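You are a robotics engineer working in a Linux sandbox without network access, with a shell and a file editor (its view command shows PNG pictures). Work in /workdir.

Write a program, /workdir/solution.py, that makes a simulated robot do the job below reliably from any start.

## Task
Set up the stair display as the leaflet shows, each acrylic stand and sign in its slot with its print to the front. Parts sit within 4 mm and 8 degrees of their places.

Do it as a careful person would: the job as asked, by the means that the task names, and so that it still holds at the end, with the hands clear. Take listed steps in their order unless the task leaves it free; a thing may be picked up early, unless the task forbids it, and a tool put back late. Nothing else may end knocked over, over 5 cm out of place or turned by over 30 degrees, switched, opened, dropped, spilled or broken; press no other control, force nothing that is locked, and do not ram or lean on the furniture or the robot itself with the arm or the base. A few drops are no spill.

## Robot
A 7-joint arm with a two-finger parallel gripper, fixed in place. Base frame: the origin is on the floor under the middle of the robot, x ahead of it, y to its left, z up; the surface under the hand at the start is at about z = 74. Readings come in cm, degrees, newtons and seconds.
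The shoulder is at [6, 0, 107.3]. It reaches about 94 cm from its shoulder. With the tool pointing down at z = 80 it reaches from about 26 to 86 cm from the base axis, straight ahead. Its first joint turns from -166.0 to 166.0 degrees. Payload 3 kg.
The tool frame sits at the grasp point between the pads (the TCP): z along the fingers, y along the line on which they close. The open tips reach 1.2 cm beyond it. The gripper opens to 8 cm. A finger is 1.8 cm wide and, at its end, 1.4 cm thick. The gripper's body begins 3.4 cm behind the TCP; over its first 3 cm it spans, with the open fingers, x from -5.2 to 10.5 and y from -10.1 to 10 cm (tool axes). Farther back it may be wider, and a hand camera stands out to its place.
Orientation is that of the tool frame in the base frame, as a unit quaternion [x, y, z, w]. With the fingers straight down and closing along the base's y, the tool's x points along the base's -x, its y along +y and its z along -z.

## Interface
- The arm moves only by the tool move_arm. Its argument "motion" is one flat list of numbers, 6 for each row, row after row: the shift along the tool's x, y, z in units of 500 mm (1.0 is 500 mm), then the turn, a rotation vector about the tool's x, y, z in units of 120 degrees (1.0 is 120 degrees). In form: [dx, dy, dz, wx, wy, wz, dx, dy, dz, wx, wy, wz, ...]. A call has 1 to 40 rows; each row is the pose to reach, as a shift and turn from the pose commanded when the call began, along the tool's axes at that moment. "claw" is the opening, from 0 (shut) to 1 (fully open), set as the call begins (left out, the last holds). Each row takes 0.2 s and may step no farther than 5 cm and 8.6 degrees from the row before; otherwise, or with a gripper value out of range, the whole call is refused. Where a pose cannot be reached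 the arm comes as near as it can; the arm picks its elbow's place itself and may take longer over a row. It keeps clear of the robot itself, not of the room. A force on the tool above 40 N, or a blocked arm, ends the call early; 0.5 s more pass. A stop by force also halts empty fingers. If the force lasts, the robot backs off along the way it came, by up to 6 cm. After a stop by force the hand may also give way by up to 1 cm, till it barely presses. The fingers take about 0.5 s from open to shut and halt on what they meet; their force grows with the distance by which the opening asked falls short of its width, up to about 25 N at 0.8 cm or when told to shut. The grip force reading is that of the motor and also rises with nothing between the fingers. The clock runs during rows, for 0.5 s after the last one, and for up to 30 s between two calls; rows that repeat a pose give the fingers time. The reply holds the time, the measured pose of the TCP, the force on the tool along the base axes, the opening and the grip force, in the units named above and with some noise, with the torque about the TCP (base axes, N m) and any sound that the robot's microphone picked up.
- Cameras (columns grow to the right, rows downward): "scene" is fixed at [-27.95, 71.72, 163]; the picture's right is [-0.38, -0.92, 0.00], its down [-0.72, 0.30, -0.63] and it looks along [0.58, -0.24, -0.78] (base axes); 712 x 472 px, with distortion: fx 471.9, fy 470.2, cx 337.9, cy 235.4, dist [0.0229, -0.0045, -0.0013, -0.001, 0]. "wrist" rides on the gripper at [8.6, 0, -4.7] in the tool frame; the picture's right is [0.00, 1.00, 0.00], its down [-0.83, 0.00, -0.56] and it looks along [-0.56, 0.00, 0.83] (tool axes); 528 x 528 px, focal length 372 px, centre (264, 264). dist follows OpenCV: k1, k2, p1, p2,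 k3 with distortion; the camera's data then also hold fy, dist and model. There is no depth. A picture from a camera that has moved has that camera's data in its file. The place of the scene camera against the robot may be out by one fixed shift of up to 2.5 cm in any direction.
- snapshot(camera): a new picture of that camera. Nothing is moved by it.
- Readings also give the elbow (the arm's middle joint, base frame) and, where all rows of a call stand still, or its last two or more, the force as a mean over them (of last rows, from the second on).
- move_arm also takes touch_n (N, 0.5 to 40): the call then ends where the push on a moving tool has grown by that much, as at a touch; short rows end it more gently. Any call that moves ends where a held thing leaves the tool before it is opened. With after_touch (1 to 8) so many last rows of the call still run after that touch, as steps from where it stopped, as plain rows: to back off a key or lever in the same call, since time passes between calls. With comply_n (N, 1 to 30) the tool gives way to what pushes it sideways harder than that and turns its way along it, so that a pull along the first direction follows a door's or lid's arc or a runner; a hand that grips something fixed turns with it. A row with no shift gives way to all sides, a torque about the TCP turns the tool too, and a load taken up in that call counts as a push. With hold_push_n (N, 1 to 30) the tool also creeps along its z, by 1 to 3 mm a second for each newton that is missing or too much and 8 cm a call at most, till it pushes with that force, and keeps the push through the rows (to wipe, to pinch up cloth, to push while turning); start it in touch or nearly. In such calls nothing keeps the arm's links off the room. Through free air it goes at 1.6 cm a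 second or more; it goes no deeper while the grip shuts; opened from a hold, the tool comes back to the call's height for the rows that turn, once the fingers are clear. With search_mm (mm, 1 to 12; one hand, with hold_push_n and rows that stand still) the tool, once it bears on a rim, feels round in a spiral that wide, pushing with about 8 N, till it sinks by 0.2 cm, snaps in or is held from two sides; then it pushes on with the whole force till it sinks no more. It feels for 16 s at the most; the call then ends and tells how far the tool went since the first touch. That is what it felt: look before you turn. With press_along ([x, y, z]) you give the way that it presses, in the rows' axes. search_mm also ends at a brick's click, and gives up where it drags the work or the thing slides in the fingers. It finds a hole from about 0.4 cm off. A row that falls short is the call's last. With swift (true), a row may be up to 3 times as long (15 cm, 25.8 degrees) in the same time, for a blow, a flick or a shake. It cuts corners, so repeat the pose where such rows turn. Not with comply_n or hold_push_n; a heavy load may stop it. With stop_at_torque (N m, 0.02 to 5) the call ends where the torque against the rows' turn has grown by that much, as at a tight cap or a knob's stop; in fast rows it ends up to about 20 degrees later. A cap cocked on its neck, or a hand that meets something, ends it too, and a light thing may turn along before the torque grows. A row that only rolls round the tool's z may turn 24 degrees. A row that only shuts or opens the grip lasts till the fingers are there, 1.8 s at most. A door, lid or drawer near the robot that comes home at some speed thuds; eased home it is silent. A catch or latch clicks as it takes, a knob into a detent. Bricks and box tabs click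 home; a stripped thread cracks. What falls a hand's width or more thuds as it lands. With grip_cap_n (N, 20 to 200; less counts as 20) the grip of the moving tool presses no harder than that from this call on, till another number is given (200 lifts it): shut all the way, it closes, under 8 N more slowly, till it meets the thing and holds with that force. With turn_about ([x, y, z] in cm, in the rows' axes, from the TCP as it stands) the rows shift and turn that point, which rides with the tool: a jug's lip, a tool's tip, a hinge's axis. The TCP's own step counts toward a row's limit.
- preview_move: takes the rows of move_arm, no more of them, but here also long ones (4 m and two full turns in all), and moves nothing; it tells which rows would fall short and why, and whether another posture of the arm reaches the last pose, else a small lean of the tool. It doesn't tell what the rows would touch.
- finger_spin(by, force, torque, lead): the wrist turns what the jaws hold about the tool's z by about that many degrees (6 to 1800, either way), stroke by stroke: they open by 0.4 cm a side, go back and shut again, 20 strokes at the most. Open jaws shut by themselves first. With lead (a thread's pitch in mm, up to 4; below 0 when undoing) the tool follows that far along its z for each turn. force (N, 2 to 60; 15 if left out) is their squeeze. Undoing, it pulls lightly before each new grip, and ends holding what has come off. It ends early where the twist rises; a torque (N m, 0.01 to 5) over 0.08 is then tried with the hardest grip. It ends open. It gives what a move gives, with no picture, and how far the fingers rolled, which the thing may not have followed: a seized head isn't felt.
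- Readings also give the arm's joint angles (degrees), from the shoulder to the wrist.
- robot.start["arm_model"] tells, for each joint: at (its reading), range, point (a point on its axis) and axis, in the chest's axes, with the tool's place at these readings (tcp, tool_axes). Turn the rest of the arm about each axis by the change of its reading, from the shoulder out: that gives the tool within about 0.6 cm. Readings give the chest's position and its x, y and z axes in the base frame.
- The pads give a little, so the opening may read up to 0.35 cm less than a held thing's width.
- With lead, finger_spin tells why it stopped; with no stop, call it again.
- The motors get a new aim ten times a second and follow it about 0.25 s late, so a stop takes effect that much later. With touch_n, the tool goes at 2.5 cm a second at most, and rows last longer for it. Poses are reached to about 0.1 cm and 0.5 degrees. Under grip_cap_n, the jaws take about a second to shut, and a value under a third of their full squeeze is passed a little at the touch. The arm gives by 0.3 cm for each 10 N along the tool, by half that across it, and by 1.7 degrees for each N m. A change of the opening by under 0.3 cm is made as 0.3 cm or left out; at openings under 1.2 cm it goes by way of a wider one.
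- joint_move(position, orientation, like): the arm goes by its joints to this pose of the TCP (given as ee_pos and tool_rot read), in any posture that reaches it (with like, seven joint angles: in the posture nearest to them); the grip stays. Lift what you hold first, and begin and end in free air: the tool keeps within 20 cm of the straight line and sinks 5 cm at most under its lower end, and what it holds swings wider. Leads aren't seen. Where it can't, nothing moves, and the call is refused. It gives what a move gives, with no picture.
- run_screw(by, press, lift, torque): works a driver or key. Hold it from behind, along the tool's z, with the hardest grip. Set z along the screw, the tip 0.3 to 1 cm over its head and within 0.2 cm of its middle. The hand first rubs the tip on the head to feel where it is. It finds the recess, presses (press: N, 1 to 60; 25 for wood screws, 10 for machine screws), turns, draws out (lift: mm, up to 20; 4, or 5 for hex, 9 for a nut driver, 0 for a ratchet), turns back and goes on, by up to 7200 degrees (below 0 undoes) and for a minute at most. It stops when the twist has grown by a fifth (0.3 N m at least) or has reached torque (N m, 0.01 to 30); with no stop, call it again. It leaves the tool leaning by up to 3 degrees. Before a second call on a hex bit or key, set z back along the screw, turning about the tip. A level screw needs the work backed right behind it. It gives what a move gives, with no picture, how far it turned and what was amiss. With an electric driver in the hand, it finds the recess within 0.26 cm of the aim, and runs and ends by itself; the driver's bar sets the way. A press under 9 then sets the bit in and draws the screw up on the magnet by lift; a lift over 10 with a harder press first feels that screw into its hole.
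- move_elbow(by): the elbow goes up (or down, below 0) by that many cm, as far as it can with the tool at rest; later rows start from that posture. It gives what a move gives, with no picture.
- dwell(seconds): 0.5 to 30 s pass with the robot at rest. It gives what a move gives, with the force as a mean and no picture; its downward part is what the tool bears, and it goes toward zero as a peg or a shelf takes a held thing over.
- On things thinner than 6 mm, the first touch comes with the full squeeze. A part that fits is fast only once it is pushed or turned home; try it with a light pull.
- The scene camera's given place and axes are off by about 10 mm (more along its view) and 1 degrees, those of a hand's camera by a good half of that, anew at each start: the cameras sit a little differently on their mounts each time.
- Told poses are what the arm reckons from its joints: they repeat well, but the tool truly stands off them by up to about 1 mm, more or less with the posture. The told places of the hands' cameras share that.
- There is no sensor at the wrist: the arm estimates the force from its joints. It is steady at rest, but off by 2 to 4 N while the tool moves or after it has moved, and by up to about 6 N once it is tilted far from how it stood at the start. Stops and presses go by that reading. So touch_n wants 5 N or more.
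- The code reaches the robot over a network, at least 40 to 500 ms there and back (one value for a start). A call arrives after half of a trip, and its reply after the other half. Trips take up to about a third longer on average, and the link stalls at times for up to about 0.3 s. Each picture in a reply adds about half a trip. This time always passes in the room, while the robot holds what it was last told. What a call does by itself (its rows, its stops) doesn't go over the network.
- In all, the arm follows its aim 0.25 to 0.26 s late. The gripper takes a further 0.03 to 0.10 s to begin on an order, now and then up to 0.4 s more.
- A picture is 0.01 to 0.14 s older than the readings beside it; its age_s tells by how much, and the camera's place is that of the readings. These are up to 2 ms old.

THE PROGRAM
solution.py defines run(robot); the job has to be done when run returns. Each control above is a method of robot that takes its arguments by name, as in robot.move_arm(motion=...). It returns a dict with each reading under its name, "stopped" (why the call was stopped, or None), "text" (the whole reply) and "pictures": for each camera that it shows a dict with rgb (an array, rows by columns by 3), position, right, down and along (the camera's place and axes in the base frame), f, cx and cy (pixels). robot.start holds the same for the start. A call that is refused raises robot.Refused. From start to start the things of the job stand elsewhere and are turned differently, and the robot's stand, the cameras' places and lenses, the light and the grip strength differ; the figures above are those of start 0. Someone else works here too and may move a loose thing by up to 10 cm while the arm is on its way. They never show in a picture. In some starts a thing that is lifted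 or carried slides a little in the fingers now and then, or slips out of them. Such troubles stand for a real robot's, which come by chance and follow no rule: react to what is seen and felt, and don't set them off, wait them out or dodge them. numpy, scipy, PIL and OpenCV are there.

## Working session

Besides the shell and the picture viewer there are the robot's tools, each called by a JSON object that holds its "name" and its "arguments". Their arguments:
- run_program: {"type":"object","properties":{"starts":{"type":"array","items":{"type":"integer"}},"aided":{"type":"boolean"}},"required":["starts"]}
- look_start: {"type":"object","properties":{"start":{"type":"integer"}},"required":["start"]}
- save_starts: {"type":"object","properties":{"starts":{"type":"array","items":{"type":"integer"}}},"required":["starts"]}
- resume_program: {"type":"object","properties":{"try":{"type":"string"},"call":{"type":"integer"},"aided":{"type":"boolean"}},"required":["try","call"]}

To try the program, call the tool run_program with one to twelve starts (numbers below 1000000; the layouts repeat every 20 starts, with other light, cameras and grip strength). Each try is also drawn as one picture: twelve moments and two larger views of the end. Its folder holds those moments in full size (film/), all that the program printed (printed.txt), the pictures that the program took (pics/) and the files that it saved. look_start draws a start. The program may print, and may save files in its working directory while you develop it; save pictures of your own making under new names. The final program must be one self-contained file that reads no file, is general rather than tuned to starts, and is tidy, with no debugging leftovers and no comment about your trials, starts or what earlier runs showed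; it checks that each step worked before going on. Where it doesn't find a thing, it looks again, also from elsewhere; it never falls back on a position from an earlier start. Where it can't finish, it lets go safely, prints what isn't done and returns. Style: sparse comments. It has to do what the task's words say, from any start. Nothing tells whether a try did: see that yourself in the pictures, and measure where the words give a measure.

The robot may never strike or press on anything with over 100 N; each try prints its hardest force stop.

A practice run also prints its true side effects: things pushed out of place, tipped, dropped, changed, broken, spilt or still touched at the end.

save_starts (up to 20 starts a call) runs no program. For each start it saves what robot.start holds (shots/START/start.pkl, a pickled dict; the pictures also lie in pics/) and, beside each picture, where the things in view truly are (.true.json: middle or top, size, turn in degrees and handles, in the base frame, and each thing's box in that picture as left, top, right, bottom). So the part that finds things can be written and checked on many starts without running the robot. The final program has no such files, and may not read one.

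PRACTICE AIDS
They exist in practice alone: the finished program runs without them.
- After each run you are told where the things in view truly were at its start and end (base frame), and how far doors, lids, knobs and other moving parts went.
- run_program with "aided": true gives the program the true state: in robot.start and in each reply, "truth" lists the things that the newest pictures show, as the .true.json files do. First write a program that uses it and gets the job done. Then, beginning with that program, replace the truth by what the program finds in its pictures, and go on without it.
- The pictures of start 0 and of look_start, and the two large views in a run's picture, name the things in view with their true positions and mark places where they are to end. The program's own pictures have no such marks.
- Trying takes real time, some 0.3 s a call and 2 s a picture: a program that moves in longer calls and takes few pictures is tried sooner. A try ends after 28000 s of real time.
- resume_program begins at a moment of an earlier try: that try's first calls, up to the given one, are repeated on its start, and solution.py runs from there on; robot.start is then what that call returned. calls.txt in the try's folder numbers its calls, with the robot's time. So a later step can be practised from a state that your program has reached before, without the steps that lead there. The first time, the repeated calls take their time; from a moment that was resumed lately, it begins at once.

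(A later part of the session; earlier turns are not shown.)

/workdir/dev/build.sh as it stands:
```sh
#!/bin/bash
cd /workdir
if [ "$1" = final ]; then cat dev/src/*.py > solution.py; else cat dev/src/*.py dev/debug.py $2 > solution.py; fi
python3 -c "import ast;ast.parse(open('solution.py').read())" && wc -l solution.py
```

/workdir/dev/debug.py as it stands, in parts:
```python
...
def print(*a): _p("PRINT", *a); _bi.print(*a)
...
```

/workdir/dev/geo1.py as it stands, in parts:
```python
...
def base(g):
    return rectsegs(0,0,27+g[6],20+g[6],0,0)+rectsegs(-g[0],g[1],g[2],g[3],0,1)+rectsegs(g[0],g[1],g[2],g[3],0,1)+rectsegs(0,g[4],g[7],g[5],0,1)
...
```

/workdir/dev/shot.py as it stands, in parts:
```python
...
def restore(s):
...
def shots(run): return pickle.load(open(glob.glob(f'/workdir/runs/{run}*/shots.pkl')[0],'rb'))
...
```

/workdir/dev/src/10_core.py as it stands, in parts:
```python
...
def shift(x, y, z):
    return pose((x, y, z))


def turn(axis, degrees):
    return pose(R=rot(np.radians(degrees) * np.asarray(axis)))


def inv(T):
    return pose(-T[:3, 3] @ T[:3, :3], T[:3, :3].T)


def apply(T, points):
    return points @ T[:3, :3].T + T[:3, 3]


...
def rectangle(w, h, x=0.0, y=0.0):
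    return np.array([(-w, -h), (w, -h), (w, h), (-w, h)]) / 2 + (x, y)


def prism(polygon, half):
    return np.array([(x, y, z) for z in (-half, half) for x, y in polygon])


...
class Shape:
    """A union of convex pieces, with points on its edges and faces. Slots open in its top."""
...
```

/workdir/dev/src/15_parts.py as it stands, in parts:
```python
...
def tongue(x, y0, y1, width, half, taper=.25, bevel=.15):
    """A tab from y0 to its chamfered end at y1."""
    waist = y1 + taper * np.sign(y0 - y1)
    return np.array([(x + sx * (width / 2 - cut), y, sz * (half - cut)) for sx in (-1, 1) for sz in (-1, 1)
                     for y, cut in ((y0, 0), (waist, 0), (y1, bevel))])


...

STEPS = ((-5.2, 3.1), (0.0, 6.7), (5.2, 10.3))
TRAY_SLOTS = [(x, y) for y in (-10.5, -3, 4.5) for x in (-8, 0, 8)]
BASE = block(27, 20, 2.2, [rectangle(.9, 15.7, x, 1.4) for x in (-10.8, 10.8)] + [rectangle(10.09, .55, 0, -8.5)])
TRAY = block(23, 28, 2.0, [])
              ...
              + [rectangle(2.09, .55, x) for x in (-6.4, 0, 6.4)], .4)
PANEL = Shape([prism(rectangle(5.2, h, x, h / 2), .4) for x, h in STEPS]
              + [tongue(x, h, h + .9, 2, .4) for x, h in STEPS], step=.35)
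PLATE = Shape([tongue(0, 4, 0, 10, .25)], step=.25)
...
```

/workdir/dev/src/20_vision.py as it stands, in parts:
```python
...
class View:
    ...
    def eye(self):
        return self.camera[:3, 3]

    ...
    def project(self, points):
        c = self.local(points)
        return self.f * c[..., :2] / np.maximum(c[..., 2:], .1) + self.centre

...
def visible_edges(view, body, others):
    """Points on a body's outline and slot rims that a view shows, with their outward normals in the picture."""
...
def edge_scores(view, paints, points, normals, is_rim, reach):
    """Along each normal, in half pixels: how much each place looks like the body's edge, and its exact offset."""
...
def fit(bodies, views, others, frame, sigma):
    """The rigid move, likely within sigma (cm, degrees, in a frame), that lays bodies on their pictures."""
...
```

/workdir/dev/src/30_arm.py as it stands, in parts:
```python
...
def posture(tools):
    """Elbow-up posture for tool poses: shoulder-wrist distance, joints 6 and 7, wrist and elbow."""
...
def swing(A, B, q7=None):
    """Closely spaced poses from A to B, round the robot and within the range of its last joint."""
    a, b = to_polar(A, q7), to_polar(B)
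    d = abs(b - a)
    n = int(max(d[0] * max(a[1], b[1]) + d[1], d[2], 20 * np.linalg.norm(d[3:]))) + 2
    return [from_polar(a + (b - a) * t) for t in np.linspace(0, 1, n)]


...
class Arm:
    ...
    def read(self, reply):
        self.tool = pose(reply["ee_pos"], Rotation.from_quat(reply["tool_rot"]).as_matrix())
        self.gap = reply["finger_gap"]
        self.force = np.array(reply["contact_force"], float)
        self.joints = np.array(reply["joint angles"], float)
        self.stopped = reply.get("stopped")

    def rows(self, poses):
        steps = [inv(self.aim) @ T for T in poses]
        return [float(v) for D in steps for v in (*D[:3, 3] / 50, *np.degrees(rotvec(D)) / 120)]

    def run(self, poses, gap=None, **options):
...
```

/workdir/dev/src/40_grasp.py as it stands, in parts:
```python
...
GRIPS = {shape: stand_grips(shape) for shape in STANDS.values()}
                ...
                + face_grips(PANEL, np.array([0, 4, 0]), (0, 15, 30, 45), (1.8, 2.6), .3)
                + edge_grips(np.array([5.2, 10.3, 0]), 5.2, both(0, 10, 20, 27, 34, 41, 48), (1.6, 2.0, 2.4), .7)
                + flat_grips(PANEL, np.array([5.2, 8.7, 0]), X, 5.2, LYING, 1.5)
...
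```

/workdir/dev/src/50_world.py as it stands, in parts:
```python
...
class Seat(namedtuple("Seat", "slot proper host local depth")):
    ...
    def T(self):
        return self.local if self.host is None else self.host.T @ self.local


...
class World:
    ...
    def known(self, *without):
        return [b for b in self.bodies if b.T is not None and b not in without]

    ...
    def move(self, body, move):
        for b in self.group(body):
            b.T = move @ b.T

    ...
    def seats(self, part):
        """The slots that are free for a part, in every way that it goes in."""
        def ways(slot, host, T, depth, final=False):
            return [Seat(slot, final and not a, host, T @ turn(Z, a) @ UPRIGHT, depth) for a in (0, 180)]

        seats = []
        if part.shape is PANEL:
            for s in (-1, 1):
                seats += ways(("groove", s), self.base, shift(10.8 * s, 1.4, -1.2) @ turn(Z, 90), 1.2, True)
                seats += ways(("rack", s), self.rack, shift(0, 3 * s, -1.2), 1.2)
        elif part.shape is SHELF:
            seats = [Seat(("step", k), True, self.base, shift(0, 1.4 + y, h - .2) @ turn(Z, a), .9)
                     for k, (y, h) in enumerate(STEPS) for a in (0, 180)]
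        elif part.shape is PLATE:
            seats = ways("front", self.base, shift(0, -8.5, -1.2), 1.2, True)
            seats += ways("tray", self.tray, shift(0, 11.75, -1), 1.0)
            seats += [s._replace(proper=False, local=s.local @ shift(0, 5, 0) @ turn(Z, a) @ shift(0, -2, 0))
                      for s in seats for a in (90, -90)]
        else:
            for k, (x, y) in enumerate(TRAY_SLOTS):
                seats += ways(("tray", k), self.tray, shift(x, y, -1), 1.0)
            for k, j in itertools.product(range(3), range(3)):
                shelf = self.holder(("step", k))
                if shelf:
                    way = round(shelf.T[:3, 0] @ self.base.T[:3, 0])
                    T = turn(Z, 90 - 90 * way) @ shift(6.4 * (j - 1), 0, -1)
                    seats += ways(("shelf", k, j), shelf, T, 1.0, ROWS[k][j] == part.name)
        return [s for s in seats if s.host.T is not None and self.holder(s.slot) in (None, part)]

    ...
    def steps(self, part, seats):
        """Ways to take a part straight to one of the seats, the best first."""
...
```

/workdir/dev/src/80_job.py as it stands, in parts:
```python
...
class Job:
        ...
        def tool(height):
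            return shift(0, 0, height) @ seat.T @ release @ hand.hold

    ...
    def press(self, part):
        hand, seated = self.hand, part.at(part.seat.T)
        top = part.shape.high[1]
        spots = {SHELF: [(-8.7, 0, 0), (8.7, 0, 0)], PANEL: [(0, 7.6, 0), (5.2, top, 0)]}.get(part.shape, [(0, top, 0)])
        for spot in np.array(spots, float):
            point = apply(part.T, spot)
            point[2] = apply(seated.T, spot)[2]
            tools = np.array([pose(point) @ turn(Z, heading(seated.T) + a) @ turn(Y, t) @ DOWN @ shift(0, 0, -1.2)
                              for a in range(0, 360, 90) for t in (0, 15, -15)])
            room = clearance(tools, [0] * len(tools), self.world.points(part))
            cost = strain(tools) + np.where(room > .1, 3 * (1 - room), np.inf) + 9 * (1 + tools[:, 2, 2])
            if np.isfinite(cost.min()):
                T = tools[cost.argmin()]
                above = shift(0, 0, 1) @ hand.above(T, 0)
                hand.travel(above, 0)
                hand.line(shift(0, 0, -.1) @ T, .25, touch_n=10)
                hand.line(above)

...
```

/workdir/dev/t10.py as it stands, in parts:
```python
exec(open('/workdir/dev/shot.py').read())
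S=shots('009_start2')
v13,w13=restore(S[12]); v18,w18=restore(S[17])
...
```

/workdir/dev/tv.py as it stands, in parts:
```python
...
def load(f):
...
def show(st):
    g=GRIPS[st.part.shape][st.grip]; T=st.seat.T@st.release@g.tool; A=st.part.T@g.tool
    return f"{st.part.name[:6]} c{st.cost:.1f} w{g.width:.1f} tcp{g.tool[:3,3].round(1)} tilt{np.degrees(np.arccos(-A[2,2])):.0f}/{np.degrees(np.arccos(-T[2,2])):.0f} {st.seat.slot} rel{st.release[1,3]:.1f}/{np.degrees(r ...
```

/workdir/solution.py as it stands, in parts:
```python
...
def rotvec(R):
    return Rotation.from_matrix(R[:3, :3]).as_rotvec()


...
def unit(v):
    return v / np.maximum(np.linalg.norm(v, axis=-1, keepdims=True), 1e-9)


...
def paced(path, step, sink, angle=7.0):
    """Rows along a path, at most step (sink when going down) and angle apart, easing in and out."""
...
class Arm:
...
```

```bash
cd /workdir && python3 - <<'E'
import pickle
S=pickle.load(open('runs/009_start2/shots.pkl','rb'))
for t in S[17]['truth']+S[9]['truth'][:3]+[t for t in S[8]['truth'] if 'plate' in t['name'] or 'price' in t['name']]: print({k:v for k,v in t.items() if k!='box'})
E
cat > dev/t11.py <<'E'
exec(open('/workdir/dev/shot.py').read())
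# measure slot rims of the base
S=shots('009_start2')
for i in (5,6,7,8,12,13,18,19,20):
    v,w=restore(S[i-1]); v.camera=v.told@S[-1]['mount']; w.base.T=S[-1]['poses'][0]
    r=fit([w.base],[v],w.known(w.base),w.base.T,(.2,.2,.03,.05,.05,.4)); w.base.T=r.move@w.base.T
    p,n,rim=visible_edges(v,w.base,w.known(w.base)); sc,ex=edge_scores(v,w.base.paints,p,n,rim,6)
    k=(sc/(1+(np.clip(ex,-20,20)/4)**2)).argmax(1); o=ex[np.arange(len(k)),k]; q=sc[np.arange(len(k)),k]
    rays=v.rays(v.project(p)+o[:,None]*n); hit=v.eye+rays*((p[:,2]-v.eye[2])/rays[:,2])[:,None]
    L=apply(inv(w.base.T),p); H=apply(inv(w.base.T),hit); out=[]
    for ax,val in ((0,-11.25),(0,-10.35),(0,10.35),(0,11.25),(1,-6.45),(1,9.25),(1,-8.775),(1,-8.225),(0,-5.045),(0,5.045)):
        m=rim&(abs(L[:,ax]-val)<.002)&(q>.3)
        out.append(f"{np.median(H[m,ax]):6.2f}" if m.sum() else '      ')
    print(i,*out)
E
python3 dev/t11.py
```

```text
{'name': 'display base', 'centre': [61.3, 16.9, 75.1], 'size': [27.0, 20.0, 2.2], 'yaw': -39.0, 'tilt': 0, 'foot_top_z': [74.0, 76.2]}
{'name': 'stepped side panel', 'centre': [53.7, 24.6, 80.4], 'size': [15.6, 0.8, 11.2], 'yaw': 51.0, 'tilt': 0, 'foot_top_z': [74.8, 86.0]}
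{'name': 'stepped side panel', 'centre': [74.4, 54.0, 80.6], 'size': [15.6, 0.8, 11.2], 'yaw': -89.0, 'tilt': 0, 'foot_top_z': [75.0, 86.2]}
{'name': 'slotted shelf', 'centre': [42.4, 50.7, 74.5], 'size': [25.6, 4.4, 1.0], 'yaw': -86.0, 'tilt': 0, 'foot_top_z': [74.0, 75.0]}
{'name': 'slotted shelf', 'centre': [50.0, 56.1, 74.5], 'size': [25.6, 4.4, 1.0], 'yaw': -86.0, 'tilt': 0, 'foot_top_z': [74.0, 75.0]}
{'name': 'slotted shelf', 'centre': [62.4, 49.5, 74.5], 'size': [25.6, 4.4, 1.0], 'yaw': -90.0, 'tilt': 0, 'foot_top_z': [74.0, 75.0]}
{'name': 'frog acrylic stand', 'centre': [59.4, -16.3, 77.9], 'size': [4.1, 0.5, 5.7], 'yaw': -86.0, 'tilt': 0, 'foot_top_z': [75.0, 80.7]}
{'name': 'price sign', 'centre': [67.5, -23.7, 77.7], 'size': [4.8, 0.5, 5.4], 'yaw': -86.0, 'tilt': 0, 'foot_top_z': [75.0, 80.4]}
{'name': 'bird acrylic stand', 'centre': [66.2, -7.8, 77.7], 'size': [4.1, 0.5, 5.4], 'yaw': -86.0, 'tilt': 0, 'foot_top_z': [75.0, 80.4]}
{'name': 'cat acrylic stand', 'centre': [52.5, -24.9, 78.0], 'size': [4.1, 0.5, 6.0], 'yaw': -86.0, 'tilt': 0, 'foot_top_z': [75.0, 81.0]}
{'name': 'rabbit acrylic stand', 'centre': [66.9, -15.7, 78.3], 'size': [4.1, 0.5, 6.5], 'yaw': -86.0, 'tilt': 0, 'foot_top_z': [75.0, 81.6]}
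{'name': 'bear acrylic stand', 'centre': [51.3, -8.9, 77.9], 'size': [4.1, 0.5, 5.7], 'yaw': -86.0, 'tilt': 0, 'foot_top_z': [75.0, 80.7]}
{'name': 'cloud acrylic stand', 'centre': [60.0, -24.3, 77.7], 'size': [4.7, 0.5, 5.4], 'yaw': -86.0, 'tilt': 0, 'foot_top_z': [75.0, 80.4]}
{'name': 'star acrylic stand', 'centre': [51.9, -16.9, 78.0], 'size': [4.6, 0.5, 6.0], 'yaw': -86.0, 'tilt': 0, 'foot_top_z': [75.0, 81.0]}
{'name': 'fish acrylic stand', 'centre': [58.8, -8.4, 77.7], 'size': [4.7, 0.5, 5.4], 'yaw': -86.0, 'tilt': 0, 'foot_top_z': [75.0, 80.4]}
{'name': 'name plate', 'centre': [74.1, -15.2, 77.0], 'size': [10.0, 0.5, 4.0], 'yaw': -86.0, 'tilt': 0, 'foot_top_z': [75.0, 79.0]}
{'name': 'display base', 'centre': [61.3, 16.9, 75.1], 'size': [27.0, 20.0, 2.2], 'yaw': -39.0, 'tilt': 0, 'foot_top_z': [74.0, 76.2]}
{'name': 'stepped side panel', 'centre': [68.4, 53.9, 80.6], 'size': [15.6, 0.8, 11.2], 'yaw': -89.0, 'tilt': 0, 'foot_top_z': [75.0, 86.2]}
{'name': 'stepped side panel', 'centre': [74.4, 54.0, 80.6], 'size': [15.6, 0.8, 11.2], 'yaw': -89.0, 'tilt': 0, 'foot_top_z': [75.0, 86.2]}
{'name': 'price sign', 'centre': [67.5, -23.7, 77.7], 'size': [4.8, 0.5, 5.4], 'yaw': -86.0, 'tilt': 0, 'foot_top_z': [75.0, 80.4]}
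{'name': 'name plate', 'centre': [74.1, -15.2, 77.0], 'size': [10.0, 0.5, 4.0], 'yaw': -86.0, 'tilt': 0, 'foot_top_z': [75.0, 79.0]}
5 -11.24 -10.37  10.37  11.23  -6.66   9.03  -8.79  -8.25  -5.04   5.04
6 -11.25 -10.37  10.37  11.23  -6.65   9.05  -8.79  -8.24  -5.04   5.04
7 -11.21 -10.37  10.36  11.24  -6.63   9.06  -8.76  -8.26  -5.04   5.03
8 -11.22 -10.37  10.37  11.23  -6.64   9.05  -8.79  -8.24  -5.05   5.03
12 -11.26         10.40  11.21  -6.64   9.05  -8.78  -8.23  -5.07       
13 -11.25                       -6.64   9.05  -8.78  -8.23  -5.07       
18                10.37  11.19          9.03  -8.79  -8.24  -5.09       
19                10.37  11.23  -6.66   9.02  -8.79  -8.26  -5.05   5.04
20                10.38  11.24  -6.66   9.05  -8.77  -8.24  -4.98   5.06
```

```bash
cd /workdir && python3 - <<'E'
p='dev/src/15_parts.py'; s=open(p).read()
s=s.replace('STEPS = ((-5.2, 3.1), (0.0, 6.7), (5.2, 10.3))','STEPS = ((-5.2, 3.0), (0.0, 6.6), (5.2, 10.2))')
s=s.replace('rectangle(.9, 15.7, x, 1.4)','rectangle(.88, 15.7, x, 1.2)')
s=s.replace('''PANEL = Shape([prism(rectangle(5.2, h, x, h / 2), .4) for x, h in STEPS]
              + [tongue(x, h, h + .9, 2, .4) for x, h in STEPS], step=.35)''','''PANEL = Shape([tongue(0, 3, 0, 15.6, .4, .3, .2)]
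              + [prism(rectangle(5.2, h - 3, x, h / 2 + 1.5), .4) for x, h in STEPS[1:]]
              + [tongue(x - .2, h, h + 1, 2, .4, .3, .2) for x, h in STEPS], step=.35)''')
open(p,'w').write(s)
p='dev/src/50_world.py'; s=open(p).read()
s=s.replace('shift(10.8 * s, 1.4, -1.2) @ turn(Z, 90), 1.2, True','shift(10.8 * s, 1.2, -1.4) @ turn(Z, 90), 1.4, True')
s=s.replace('shift(0, 1.4 + y, h - .2) @ turn(Z, a), .9)','shift(0, 1 + y, h - .4) @ turn(Z, a), 1.0)')
open(p,'w').write(s)
p='dev/src/40_grasp.py'; s=open(p).read()
s=s.replace('[5.2, 10.3, 0]','[5.2, 10.2, 0]')
open(p,'w').write(s)
p='dev/src/80_job.py'; s=open(p).read()
s=s.replace('PANEL: [(0, 7.6, 0), (5.2, top, 0)]','PANEL: [(-.2, 7.6, 0), (5, top, 0)]')
open(p,'w').write(s)
E
cat > dev/t12.py <<'E'
exec(open('/workdir/dev/shot.py').read())
S=shots('009_start2'); v,w=restore(S[17])
st=pickle.load(open('/workdir/shots/2/start.pkl','rb')); print([j['range'] for j in st['arm_model']['joints']] if 'joints' in st['arm_model'] else st['arm_model'])
print('now',[a.round(0) for a in posture(v.tool[None])[:3]])
p=[b for b in w.panels if b.seat.slot[0]=='rack'][0]
for s in w.steps(p,[q for q in w.seats(p) if q.proper])[:12]:
    g=GRIPS[p.shape][s.grip]; print(show(s),np.array(posture(np.array([p.T@g.tool,s.seat.T@g.tool]))[:3]).T.round(0).ravel())
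s=w.steps(p,[q for q in w.seats(p) if q.proper])[0]; g=GRIPS[p.shape][s.grip]
path=swing(v.tool,p.T@g.tool); print(posture(np.array(path))[2].round(0)); print(posture(np.array(path))[1].round(0))
E
python3 dev/t12.py; sed -n '74,77p' runs/009_start2/calls.txt | cut -c1-300
```

```text
{'at': [16.71, -20.6, -52.52, 128.97, -18.04, 64.96, -26.33], 'range': [[-164.0, 164.0], [-99.0, 99.0], [-164.0, 164.0], [6.0, 174.0], [-164.0, 164.0], [-33.0, 179.0], [-209.0, 119.0]], 'point': [[6.0, 0.0, 0.0], [6.0, 0.0, 0.0], [-4.65, -3.2, 29.58], [1.73, -8.12, 31.35], [34.82, -27.22, 22.25], [34.82, -27.22, 22.25], [42.72, -31.12, 11.56]], 'axis': [[0.0, 0.0, 1.0], [-0.2875, 0.9578, 0.0], [-0.3371, -0.1012, 0.936], [0.5365, 0.7964, 0.2793], [0.8135, -0.4, -0.4222], [0.4406, 0.8977, -0.0015], [0.0003, -0.0019, -1.0]], 'slides': [False, False, False, False, False, False, False], 'tcp': [42.73, -31.13, 1.56], 'tool_axes': [[-1.0, -0.0033, -0.0003], [-0.0033, 1.0, -0.0019], [0.0003, -0.0019, -1.0]]}
now [array([52.]), array([49.]), array([57.])]
side p c1.7 w5.2 tcp[ 5.2  9.8 -0.2] tilt27/27 ('groove', 1) rel0.0/0 [  69.   38. -127.   67.   78.   39.]
side p c1.7 w5.2 tcp[ 5.2  9.5 -0.4] tilt27/27 ('groove', 1) rel0.0/0 [  69.   38. -127.   67.   78.   39.]
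side p c1.8 w5.2 tcp[ 5.2  9.1 -0.5] tilt27/27 ('groove', 1) rel0.0/0 [  69.   38. -127.   67.   77.   39.]
side p c1.8 w5.2 tcp[ 5.2  9.8 -0.1] tilt20/20 ('groove', 1) rel0.0/0 [  70.   47. -135.   66.   69.   40.]
side p c1.9 w5.2 tcp[ 5.2  9.4 -0.3] tilt20/20 ('groove', 1) rel0.0/0 [  70.   47. -135.   65.   69.   40.]
side p c1.9 w5.2 tcp[ 5.2  9.1 -0.4] tilt20/20 ('groove', 1) rel0.0/0 [  71.   48. -135.   65.   69.   40.]
side p c2.2 w5.2 tcp[ 5.2  9.8 -0.1] tilt20/20 ('groove', 1) rel0.0/0 [  70.   47.   45.   66.   69. -140.]
side p c2.2 w5.2 tcp[ 5.2  9.4 -0.3] tilt20/20 ('groove', 1) rel0.0/0 [  70.   47.   45.   65.   69. -140.]
side p c2.2 w5.2 tcp[ 5.2  9.5 -0.4] tilt34/34 ('groove', 1) rel0.0/0 [  68.   32. -116.   69.   87.   38.]
side p c2.2 w5.2 tcp[ 5.2  9.2 -0.7] tilt34/34 ('groove', 1) rel0.0/0 [  69.   32. -116.   69.   87.   38.]
side p c2.2 w5.2 tcp[ 5.2  9.9 -0.2] tilt34/34 ('groove', 1) rel0.0/0 [  68.   32. -115.   69.   88.   39.]
side p c2.3 w5.2 tcp[ 5.2  9.1 -0.4] tilt20/20 ('groove', 1) rel0.0/0 [  71.   48.   45.   65.   69. -140.]
[  57.   55.   52.   49.   47.   44.   42.   40.   37.   35.   32.   30.
   27.   25.   22.   20.   17.   15.   12.   10.    8.    5.    3.    0.
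   -2.   -5.   -7.   -9.  -12.  -14.  -16.  -19.  -21.  -24.  -26.  -28.
  -31.  -33.  -35.  -38.  -40.  -42.  -45.  -47.  -49.  -52.  -54.  -57.
  -59.  -61.  -64.  -66.  -68.  -71.  -73.  -75.  -78.  -80.  -82.  -85.
  -87.  -90.  -92.  -94.  -97.  -99. -102. -104. -107. -109. -111. -114.
 -117. -119. -122. -124. -127.]
[49. 49. 48. 48. 48. 47. 47. 46. 46. 46. 45. 45. 45. 44. 44. 44. 43. 43.
 43. 42. 42. 42. 41. 41. 41. 41. 40. 40. 40. 40. 39. 39. 39. 39. 38. 38.
 38. 38. 38. 37. 37. 37. 37. 37. 37. 37. 36. 36. 36. 36. 36. 36. 36. 36.
 36. 36. 36. 36. 36. 36. 36. 36. 36. 36. 36. 36. 36. 36. 36. 37. 37. 37.
 37. 37. 37. 38. 38.]
74 124.9 s move_arm
75 125.0 s snapshot
76 125.3 s preview_move
77 125.5 s preview_move
```

```bash
cd /workdir && cat > dev/x1.py <<'E'

def run(robot):
    arm = Arm(robot)
    arm.run(paced([arm.aim, shift(0, 0, 8) @ arm.aim], 3, 3))
    print(arm.joints)
    def rows(angles, unwrap):
        out = []
        for a in angles:
            r = np.degrees(rotvec(turn(Z, a) @ turn(X, 15 * abs(a) / 240)))
            if unwrap and abs(a) > 180: r = r - 360 * unit(r)
            out += [0, 0, 0, *(r / 120)]
        return [float(x) for x in out]
    for s in (1, -1):
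        for u in (0, 1):
            print(s, u, robot.preview_move(motion=rows(s * np.arange(20, 241, 20), u))["text"][:150])
    s = 1 if "fall short" not in robot.preview_move(motion=rows(np.arange(20, 241, 20), 1))["text"] else -1
    for u in (0, 1):
        try:
            r = robot.move_arm(motion=rows(s * np.arange(7, 240, 7), u)); print(u, r["joint angles"], r["stopped"], r["clock"]); s = -s
        except robot.Refused as e: print(u, e)
E
cat dev/src/*.py dev/x1.py > solution.py
```

```text
(no output)
```

{"name": "run_program", "arguments": {"starts": [2], "aided": true}}

```text
start 2: the program ran to its end; ended at 17 s after 8 calls; force stops 0; side effects: none; picture: runs/010_start2/film.png
truly, at the start (base frame, cm): display base middle [61.3, 16.9, 75.1], turned -39.0 degrees; stepped side panel middle [68.4, 53.9, 80.6], turned -89.0 degrees; stepped side panel middle [74.4, 54.0, 80.6], turned -89.0 degrees; slotted shelf middle [42.4, 50.7, 74.5], turned -86.0 degrees; slotted shelf middle [50.0, 56.1, 74.5], turned -86.0 degrees; slotted shelf middle [62.4, 49.5, 74.5], turned -90.0 degrees; frog acrylic stand middle [59.4, -16.3, 77.9], turned -86.0 degrees; price sign middle [67.5, -23.7, 77.7], turned -86.0 degrees; bird acrylic stand middle [66.2, -7.8, 77.7], turned -86.0 degrees; cat acrylic stand middle [52.5, -24.9, 78.0], turned -86.0 degrees; rabbit acrylic stand middle [66.9, -15.7, 78.3], turned -86.0 degrees; bear acrylic stand middle [51.3, -8.9, 77.9], turned -86.0 degrees; cloud acrylic stand middle [60.0, -24.3, 77.7], turned -86.0 degrees; star acrylic stand middle [51.9, -16.9, 78.0], turned -86.0 degrees; fish acrylic stand middle [58.8, -8.4, 77.7], turned -86.0 degrees; name plate middle [74.1, -15.2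, 77.0], turned -86.0 degrees
truly, at the end (base frame, cm): display base middle [61.3, 16.9, 75.1], turned -39.0 degrees; stepped side panel middle [68.4, 53.9, 80.6], turned -89.0 degrees; stepped side panel middle [74.4, 54.0, 80.6], turned -89.0 degrees; slotted shelf middle [42.4, 50.7, 74.5], turned -86.0 degrees; slotted shelf middle [50.0, 56.1, 74.5], turned -86.0 degrees; slotted shelf middle [62.4, 49.5, 74.5], turned -90.0 degrees; frog acrylic stand middle [59.4, -16.3, 77.9], turned -86.0 degrees; price sign middle [67.5, -23.7, 77.7], turned -86.0 degrees; bird acrylic stand middle [66.2, -7.8, 77.7], turned -86.0 degrees; cat acrylic stand middle [52.5, -24.9, 78.0], turned -86.0 degrees; rabbit acrylic stand middle [66.9, -15.7, 78.3], turned -86.0 degrees; bear acrylic stand middle [51.3, -8.9, 77.9], turned -86.0 degrees; cloud acrylic stand middle [60.0, -24.3, 77.7], turned -86.0 degrees; star acrylic stand middle [51.9, -16.9, 78.0], turned -86.0 degrees; fish acrylic stand middle [58.8, -8.4, 77.7], turned -86.0 degrees; name plate middle [74.1, -15.2, 77.0], turned -86.0 degrees
[ 15.5 -23.  -47.9 119.6 -17.4  76.9 -26.1]
1 0 every row is in reach
1 1 would fall short: row 11, 12 (row 11: joint 1, 7 at its end (1 is at the shoulder); short by 0.1 cm and 6.0 degrees; another posture of the arm reache
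-1 0 every row is in reach
-1 1 would fall short: row 12 (row 12: joint 2, 7 at its end (1 is at the shoulder); short by 0.2 cm and 9.0 degrees; another posture of the arm reaches th
0 [93.2, -98.8, -40.0, 98.2, -73.8, 149.3, -208.8] None 9.7
1 [55.2, -44.9, -66.0, 111.0, -46.9, 103.4, 1.6] None 17.2
```

```bash
cd /workdir && python3 - <<'E'
p='dev/src/30_arm.py'; s=open(p).read()
s=s.replace('''        steps = [inv(self.aim) @ T for T in poses]
        return [float(v) for D in steps for v in (*D[:3, 3] / 50, *np.degrees(rotvec(D)) / 120)]
''','''        rows, last = [], np.zeros(3)
        for D in inv(self.aim) @ np.array(poses):
            short = np.degrees(rotvec(D))
            last = min((short, short - 360 * unit(short)), key=lambda r: np.linalg.norm(r - last))
            rows += [*D[:3, 3] / 50, *last / 120]
        return [float(v) for v in rows]
''')
open(p,'w').write(s)
E
dev/build.sh
```

```text
1742 solution.py
```

{"name": "run_program", "arguments": {"starts": [2], "aided": true}}

```text
start 2: the program ran to its end; ended at 559 s after 325 calls; force stops 0; side effects: none; picture: runs/011_start2/film.png
truly, at the start (base frame, cm): display base middle [61.3, 16.9, 75.1], turned -39.0 degrees; stepped side panel middle [68.4, 53.9, 80.6], turned -89.0 degrees; stepped side panel middle [74.4, 54.0, 80.6], turned -89.0 degrees; slotted shelf middle [42.4, 50.7, 74.5], turned -86.0 degrees; slotted shelf middle [50.0, 56.1, 74.5], turned -86.0 degrees; slotted shelf middle [62.4, 49.5, 74.5], turned -90.0 degrees; frog acrylic stand middle [59.4, -16.3, 77.9], turned -86.0 degrees; price sign middle [67.5, -23.7, 77.7], turned -86.0 degrees; bird acrylic stand middle [66.2, -7.8, 77.7], turned -86.0 degrees; cat acrylic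 stand middle [52.5, -24.9, 78.0], turned -86.0 degrees; rabbit acrylic stand middle [66.9, -15.7, 78.3], turned -86.0 degrees; bear acrylic stand middle [51.3, -8.9, 77.9], turned -86.0 degrees; cloud acrylic stand middle [60.0, -24.3, 77.7], turned -86.0 degrees; star acrylic stand middle [51.9, -16.9, 78.0], turned -86.0 degrees; fish acrylic stand middle [58.8, -8.4, 77.7], turned -86.0 degrees; name plate middle [74.1, -15.2, 77.0], turned -86.0 degrees
truly, at the end (base frame, cm): display base middle [61.3, 16.8, 75.1], turned -39.0 degrees; stepped side panel middle [53.6, 24.5, 80.4], turned 51.0 degrees; stepped side panel middle [70.5, 11.1, 80.4], turned 51.0 degrees; slotted shelf middle [62.0, 17.6, 81.9], turned 141.0 degrees; slotted shelf middle [58.7, 13.5, 78.3], turned 141.0 degrees; slotted shelf middle [65.1, 21.7, 85.5], turned 141.0 degrees; frog acrylic stand middle [53.7, 17.5, 80.6], turned -39.0 degrees; price sign middle [58.7, 13.5, 80.5], turned -38.0 degrees; bird acrylic stand middle [63.7, 9.5, 80.5], turned -38.0 degrees; cat acrylic stand middle [57.0, 21.6, 84.4], turned -38.0 degrees; rabbit acrylic stand middle [62.0, 17.6, 84.7], turned -39.0 degrees; bear acrylic stand middle [67.0, 13.6, 84.2], turned -39.0 degrees; cloud acrylic stand middle [60.1, 25.7, 87.7], turned -38.0 degrees; star acrylic stand middle [65.1, 21.7, 88.0], turned -39.0 degrees; fish acrylic stand middle [70.1, 17.7, 87.7], turned -39.0 degrees; name plate middle [56.0, 10.2, 76.8], turned -39.0 degrees
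side panel: the side panel slipped out of the fingers
The display is set up.
```

```bash
cd /workdir && cut -c1-170 runs/011_start2/log.txt | sed -n '8,125p' | sed 's/stopped in row/row/; s/the force on the tool changed by as much a/touch/; s/  */ /g'; tail -1 runs/011_start2/log.txt
```

```text
[22 48s p10] survey mount [ 0.2 0.17 -0.47] [-0.1 -0.6 0.7] base [61.38 16.97 76.18] [ 0. 0. -38.7] bare 1260 [5, 1, 3, 2, 7, 0, 4, 8, 6]
[23 48s p10] STEP side panel c0.8 w0.8 tcp[5.7 9.8 0. ] tilt15/15 -> ('groove', -1) True rel0.0/0
[25 52s p11] fit rack+2 v1 q0.81/0.75 n263 [-0.03 -0.06 0.03] [-0. -0. -0.1]
[25 52s p11] fit side panel+0 v1 q0.84/0.84 n96 [ 0.01 -0. 0.01] [ 0. -0. -0.]
[29 59s p11] picked gap 0.81 q [ 37. 55. -2. 68. 18. 51. -66.]
[31 65s p12] held truth-est [-0.05 -0.11 0.02] tilt 0
[31 65s p12] fit side panel+0 v1 q0.78/0.78 n69 [-0.03 -0.04 0.06] [0.1 0.1 0.1]
[31 65s p12] fit base+0 v1 q0.65/0.65 n178 [-0.04 -0.13 -0.03] [ 0. -0. 0.1]
[34 70s p12] stop: row 8: touch [] [57.18, 29.07, 85.67] [0.4, 1.0, 0.7] 0.81
[35 72s p12] stop: row 7: touch [] [57.18, 29.1, 85.45] [2.8, 1.2, -0.4] 0.81
[36 74s p12] stop: row 7: touch [] [57.17, 29.08, 85.25] [-1.0, 0.6, 0.6] 0.81
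[36 74s p12] insert True left 0.83 of 1.4 off [-0.1 -0.05] [-1. 0.6 0.6]
[39 77s p13] fit base+1 v1 q0.64/0.73 n319 [-0.01 -0.03 0.01] [ 0. -0. 0.2]
[39 77s p13] fit side panel+0 v1 q0.66/0.66 n135 [-0.01 -0.04 0.14] [-0.2 -0.1 0.3]
[40 77s p13] STEP side panel c1.7 w5.2 tcp[ 5.2 9.8 -0.2] tilt27/27 -> ('groove', 1) True rel0.0/0
[42 80s p14] fit rack+1 v1 q0.72/0.82 n190 [ 0.03 -0.01 -0.06] [ 0. -0. -0.]
[42 80s p14] fit side panel+0 v1 q0.60/0.60 n78 [-0.02 -0. -0. ] [-0.1 -0. -0.1]
[46 88s p14] picked gap 5.2 q [ 40. 61. -4. 61. -20. 38. -130.]
[47 89s p14] stop: row 7: the held thing left the tool; the commande [] [75.32, 45.05, 87.95] [-1.8, 0.0, -0.1] 0.0
[47 89s p14] PRINT side panel: the side panel slipped out of the fingers
[48 91s p14] SEARCH side panel [76.7 50.7 84.6]
[54 103s p17] fit base+1 v3 q0.73/0.73 n35 [-0.05 -0.18 0. ] [-0. -0. -0.3]
[54 103s p17] fit tray+10 v3 q0.00/0.00 n0 [0. 0. 0.] [0. 0. 0.]
[54 103s p17] fit rack+0 v3 q0.61/0.61 n380 [0.04 0.05 0.03] [-0. -0. 0.]
[54 103s p17] fit shelf+0 v3 q0.75/0.26 n7 [0. 0.92 0.01] [-0. -0. 0.]
[54 103s p17] fit shelf+0 v3 q0.81/0.81 n124 [ 0.01 0.06 -0.1 ] [-0. -0. 0.1]
[54 103s p17] fit shelf+0 v3 q0.88/0.88 n713 [ 0.02 0.04 -0.03] [-0. 0. 0.1]
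[54 103s p17] pose_from side panel [75.14 52.63 81.81] [ 67.1 -72.8 -72.6] 0.87
[58 118s p19] pose_from side panel [75.15 52.63 81.81] [ 67.1 -72.8 -72.6] 0.86
[58 118s p19] found side panel [75.15 52.63 81.81] [ 67.1 -72.8 -72.6] None [{'name': 'stepped side panel', 'centre': [75.2, 52.5, 81.8], 'size': [15.6, 0.8, 11.2], 'yaw'
[59 118s p19] STEP side panel c1.6 w5.2 tcp[ 5.2 9.8 -0.2] tilt27/27 -> ('groove', 1) True rel0.0/0
[61 126s p20] fit side panel+0 v1 q0.69/0.69 n126 [-0.03 -0.02 -0.04] [ 0. -0. 0.1]
[65 133s p20] picked gap 5.2 q [ 37. 59. -1. 62. -26. 41. -121.]
[67 141s p21] held truth-est [-0.02 -0.17 0.07] tilt 1
[67 141s p21] fit side panel+0 v1 q0.74/0.74 n109 [ 0.08 -0.04 0.02] [-0.2 0. -0. ]
[67 141s p21] fit base+1 v1 q0.96/0.96 n85 [0.04 0.26 0.01] [ 0. -0. 0.1]
[70 148s p21] insert True left -0.01 of 1.4 off [0.01 0.02] [-1.3 0. 0.7]
[73 151s p22] fit base+2 v1 q0.89/0.96 n174 [ 0.03 0.01 -0.02] [ 0. 0. -0.]
[73 151s p22] fit side panel+0 v1 q0.81/0.81 n78 [-0. -0.01 -0.03] [0.2 0. 0.1]
[74 151s p22] STEP shelf c0.0 w4.4 tcp[-0. 0. 0.3] tilt0/0 -> ('step', 0) True rel0.0/0
[76 156s p23] fit shelf+0 v1 q0.90/0.90 n193 [0.06 0.01 0.06] [ 0. -0. 0.1]
[80 163s p23] picked gap 4.36 q [ 52. 53. 0. 84. -1. 44. -41.]
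[82 168s p24] held truth-est [-0.04 -0.19 0.07] tilt 0
[82 168s p24] fit shelf+0 v1 q0.83/0.83 n105 [ 0.07 -0.05 0.03] [ 0.7 -0.1 0. ]
[82 168s p24] fit base+2 v1 q0.89/0.37 n22 [0.02 0.09 0. ] [ 0. 0. -0.1]
[85 172s p25] held truth-est [ 0. -0.06 0.03] tilt 1
[85 172s p25] fit shelf+0 v1 q0.88/0.88 n105 [ 0. -0.01 0. ] [0.3 0.1 0. ]
[85 172s p25] fit base+2 v1 q0.80/0.80 n52 [ 0.14 -0.15 -0.05] [ 0. -0. 0.]
[87 176s p25] stop: row 8: touch [] [58.8, 13.55, 79.78] [0.8, 0.0, -0.6] 4.36
[88 178s p25] stop: row 5: touch [] [58.8, 13.56, 79.79] [0.5, -0.8, -0.9] 4.36
[88 178s p25] insert False left 0.78 of 1.0 off [0.01 0. ] [ 0.5 -0.8 -0.9]
[92 181s p26] held truth-est [ 0.01 -0.1 0.03] tilt 3
[92 181s p26] fit shelf+0 v1 q0.85/0.85 n103 [ 0.03 -0. 0.01] [ 0.1 3. -0. ]
[92 181s p26] fit base+2 v1 q0.94/0.94 n28 [-0.03 0.05 -0.01] [0. 0. 0.1]
[94 185s p26] stop: row 8: touch [] [58.79, 13.6, 79.77] [0.8, -2.1, 0.1] 4.36
[95 187s p26] stop: row 5: touch [] [58.83, 13.61, 79.69] [-0.6, -2.3, -1.5] 4.36
[95 187s p26] insert False left 0.7 of 1.0 off [-0.07 0.01] [-0.6 -2.3 -1.5]
[99 190s p27] held truth-est [-0.05 -0.14 -0.01] tilt 2
[99 190s p27] fit shelf+0 v1 q0.85/0.85 n108 [ 0.03 -0. 0.02] [ 0. 2.3 -0.1]
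[99 190s p27] fit base+2 v1 q0.96/0.96 n26 [ 0.08 -0.02 0. ] [-0. -0. 0.]
[101 193s p27] stop: row 7: touch [] [58.86, 13.61, 79.92] [-2.4, -1.0, -0.7] 4.36
[102 195s p27] stop: row 6: touch [] [58.82, 13.62, 79.73] [-0.5, 1.0, -1.7] 4.36
[103 197s p27] insert True left 0.14 of 1.0 off [0.17 0. ] [-5.3 4.1 3.3]
[106 201s p28] fit base+3 v1 q0.85/0.82 n323 [-0.08 0.02 0.06] [-0. -0. 0.1]
[106 201s p28] fit shelf+0 v1 q0.94/0.94 n183 [-0.1 0. 0.03] [ 0.3 -0.1 0. ]
[107 201s p28] STEP shelf c0.0 w4.4 tcp[-0. 0. 0.3] tilt0/0 -> ('step', 1) True rel0.0/0
[109 207s p29] fit shelf+0 v1 q0.91/0.91 n193 [ 0.13 0.04 -0.04] [-0. -0. 0.1]
[113 213s p29] picked gap 4.36 q [ 54. 40. 0. 108. -0. 31. -39.]
[115 219s p30] held truth-est [-0. -0.15 0.06] tilt 0
[115 219s p30] fit shelf+0 v1 q0.76/0.76 n84 [ 0.02 -0.04 0.03] [0.2 0.2 0.1]
[115 219s p30] fit base+3 v1 q0.92/0.93 n202 [-0.13 0.02 0.05] [ 0. 0. -0.]
[118 223s p31] held truth-est [ 0.03 -0.04 0. ] tilt 0
[118 223s p31] fit shelf+0 v1 q0.85/0.85 n80 [ 0. -0. 0.01] [ 0.2 -0.1 0. ]
[118 223s p31] fit base+3 v1 q0.92/0.92 n154 [ 0.01 -0.02 0. ] [0. 0. 0.1]
[120 227s p31] insert True left -0.02 of 1.0 off [-0.01 0.01] [ 0. -1.5 3.7]
[123 230s p32] fit base+4 v1 q0.90/0.91 n406 [-0.01 -0. -0.02] [ 0. -0. 0.]
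[123 230s p32] fit shelf+0 v1 q0.91/0.91 n147 [ 0. 0. -0.01] [ 0.1 -0. 0. ]
[124 230s p32] STEP shelf c3.5 w4.4 tcp[-7.1 0. 0.5] tilt12/12 -> ('step', 2) True rel0.0/0
[126 235s p33] fit shelf+0 v1 q0.92/0.92 n248 [ 0.1 0.02 -0. ] [-0. -0. 0.]
[130 244s p33] picked gap 4.38 q [ 32. 50. 5. 93. 12. 32. -65.]
[132 250s p34] held truth-est [ 0.01 -0.13 -0.01] tilt 0
[132 250s p34] fit shelf+0 v1 q0.67/0.67 n78 [ 0.14 -0.01 -0.02] [-0.1 -0.4 -0. ]
[132 250s p34] fit base+4 v1 q0.86/0.97 n192 [-0.03 0.03 0.02] [-0. 0. -0.]
[135 256s p34] insert True left -0.05 of 1.0 off [ 0. -0.] [ 1.7 -2.1 -0.2]
[138 259s p35] fit base+5 v1 q0.79/0.94 n459 [ 0.01 -0.02 -0.03] [0. 0. 0.]
[138 259s p35] fit shelf+0 v1 q0.82/0.82 n165 [ 0. -0.02 -0.03] [ 0.2 -0.2 -0.2]
[139 259s p35] STEP cloud c0.0 w0.5 tcp[0. 4.4 0. ] tilt0/0 -> ('shelf', 2, 0) True rel0.0/0
[141 265s p36] fit tray+10 v1 q0.58/0.51 n555 [-0.1 -0.04 -0.01] [ 0. -0. -0.]
[141 265s p36] fit cloud+0 v1 q0.80/0.80 n50 [-0.02 -0.01 0.04] [-0.1 0.1 -0.2]
[145 272s p36] picked gap 0.49 q [ -14. 32. -10. 117. 10. 32. -125.]
[147 277s p37] held truth-est [-0.01 -0.17 0.12] tilt 0
[147 277s p37] fit cloud+0 v1 q0.65/0.65 n58 [-0.02 -0.03 0.16] [0.3 0.4 0. ]
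[147 277s p37] fit base+5 v1 q0.82/0.72 n287 [ 0.02 0.04 -0. ] [-0. -0. -0.1]
[150 283s p37] insert True left 0.11 of 1.0 off [-0.06 -0.01] [1.5 1.8 3.5]
[153 286s p38] fit base+6 v1 q0.81/0.92 n376 [ 0.02 -0.03 0.01] [-0. -0. -0.]
[153 286s p38] fit cloud+0 v1 q0.70/0.70 n51 [-0.02 0.01 0.14] [-0.3 0.1 -0.1]
[154 286s p38] STEP star c0.2 w0.5 tcp[0. 5. 0.] tilt0/0 -> ('shelf', 2, 1) True rel0.0/0
[156 290s p39] fit tray+9 v1 q0.68/0.92 n359 [ 0.02 0. -0.01] [ 0. -0. 0.]
[156 290s p39] fit star+0 v1 q0.65/0.65 n66 [-0.01 -0.01 0.01] [-0.2 0. 0. ]
[160 297s p39] picked gap 0.49 q [ -8. 19. -11. 139. 10. 23. -122.]
[162 301s p40] held truth-est [ 0. -0.14 0.06] tilt 0
[162 301s p40] fit star+0 v1 q0.64/0.64 n62 [-0.01 -0.03 0.13] [ 0.2 -0.1 0.1]
[162 301s p40] fit base+6 v1 q0.87/0.92 n442 [ 0.02 -0.02 0. ] [-0. -0. -0.]
[165 305s p41] held truth-est [-0.06 -0.09 -0.02] tilt 0
[165 305s p41] fit star+0 v1 q0.68/0.68 n61 [-0.04 0. 0.11] [0. 0.9 0.1]
[165 305s p41] fit base+6 v1 q0.84/0.94 n314 [-0.03 0.01 -0.04] [-0. -0. -0.]
[167 310s p41] stop: row 11: the force on the tool changed by as much [] [65.14, 21.78, 89.87] [0.3, -0.3, 1.2] 0.49
[168 311s p41] insert True left 0.28 of 1.0 off [ 0.09 -0.01] [-1.5 -1.2 8.1]
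[171 315s p42] fit base+7 v1 q0.80/0.94 n552 [-0.01 -0.01 -0. ] [0. 0. 0.]
[171 315s p42] fit star+0 v1 q0.71/0.71 n57 [-0. -0.02 0.01] [-0.2 0. -0.1]
[172 315s p42] STEP fish c0.1 w0.5 tcp[0. 4.4 0. ] tilt0/0 -> ('shelf', 2, 2) True rel0.0/0
[174 318s p43] fit tray+8 v1 q0.67/0.90 n279 [0.01 0.03 0.02] [-0. -0. 0.]
[174 318s p43] fit fish+0 v1 q0.79/0.79 n59 [-0.03 0. 0.04] [ 0. -0.1 0. ]
[178 326s p43] picked gap 0.49 q [ -1. 25. -7. 130. 6. 26. -108.]
[180 329s p44] held truth-est [-0.05 -0.13 -0.03] tilt 0
[180 329s p44] fit fish+0 v1 q0.65/0.65 n65 [ 0.02 -0.03 0.08] [0.2 0.4 0. ]
[180 329s p44] fit base+7 v1 q0.82/0.90 n565 [ 0.01 -0.01 -0. ] [-0. 0. 0.]
[183 333s p45] held truth-est [-0.07 -0.19 -0.07] tilt 1
[325 559s p76] real 580 cpu 29
```

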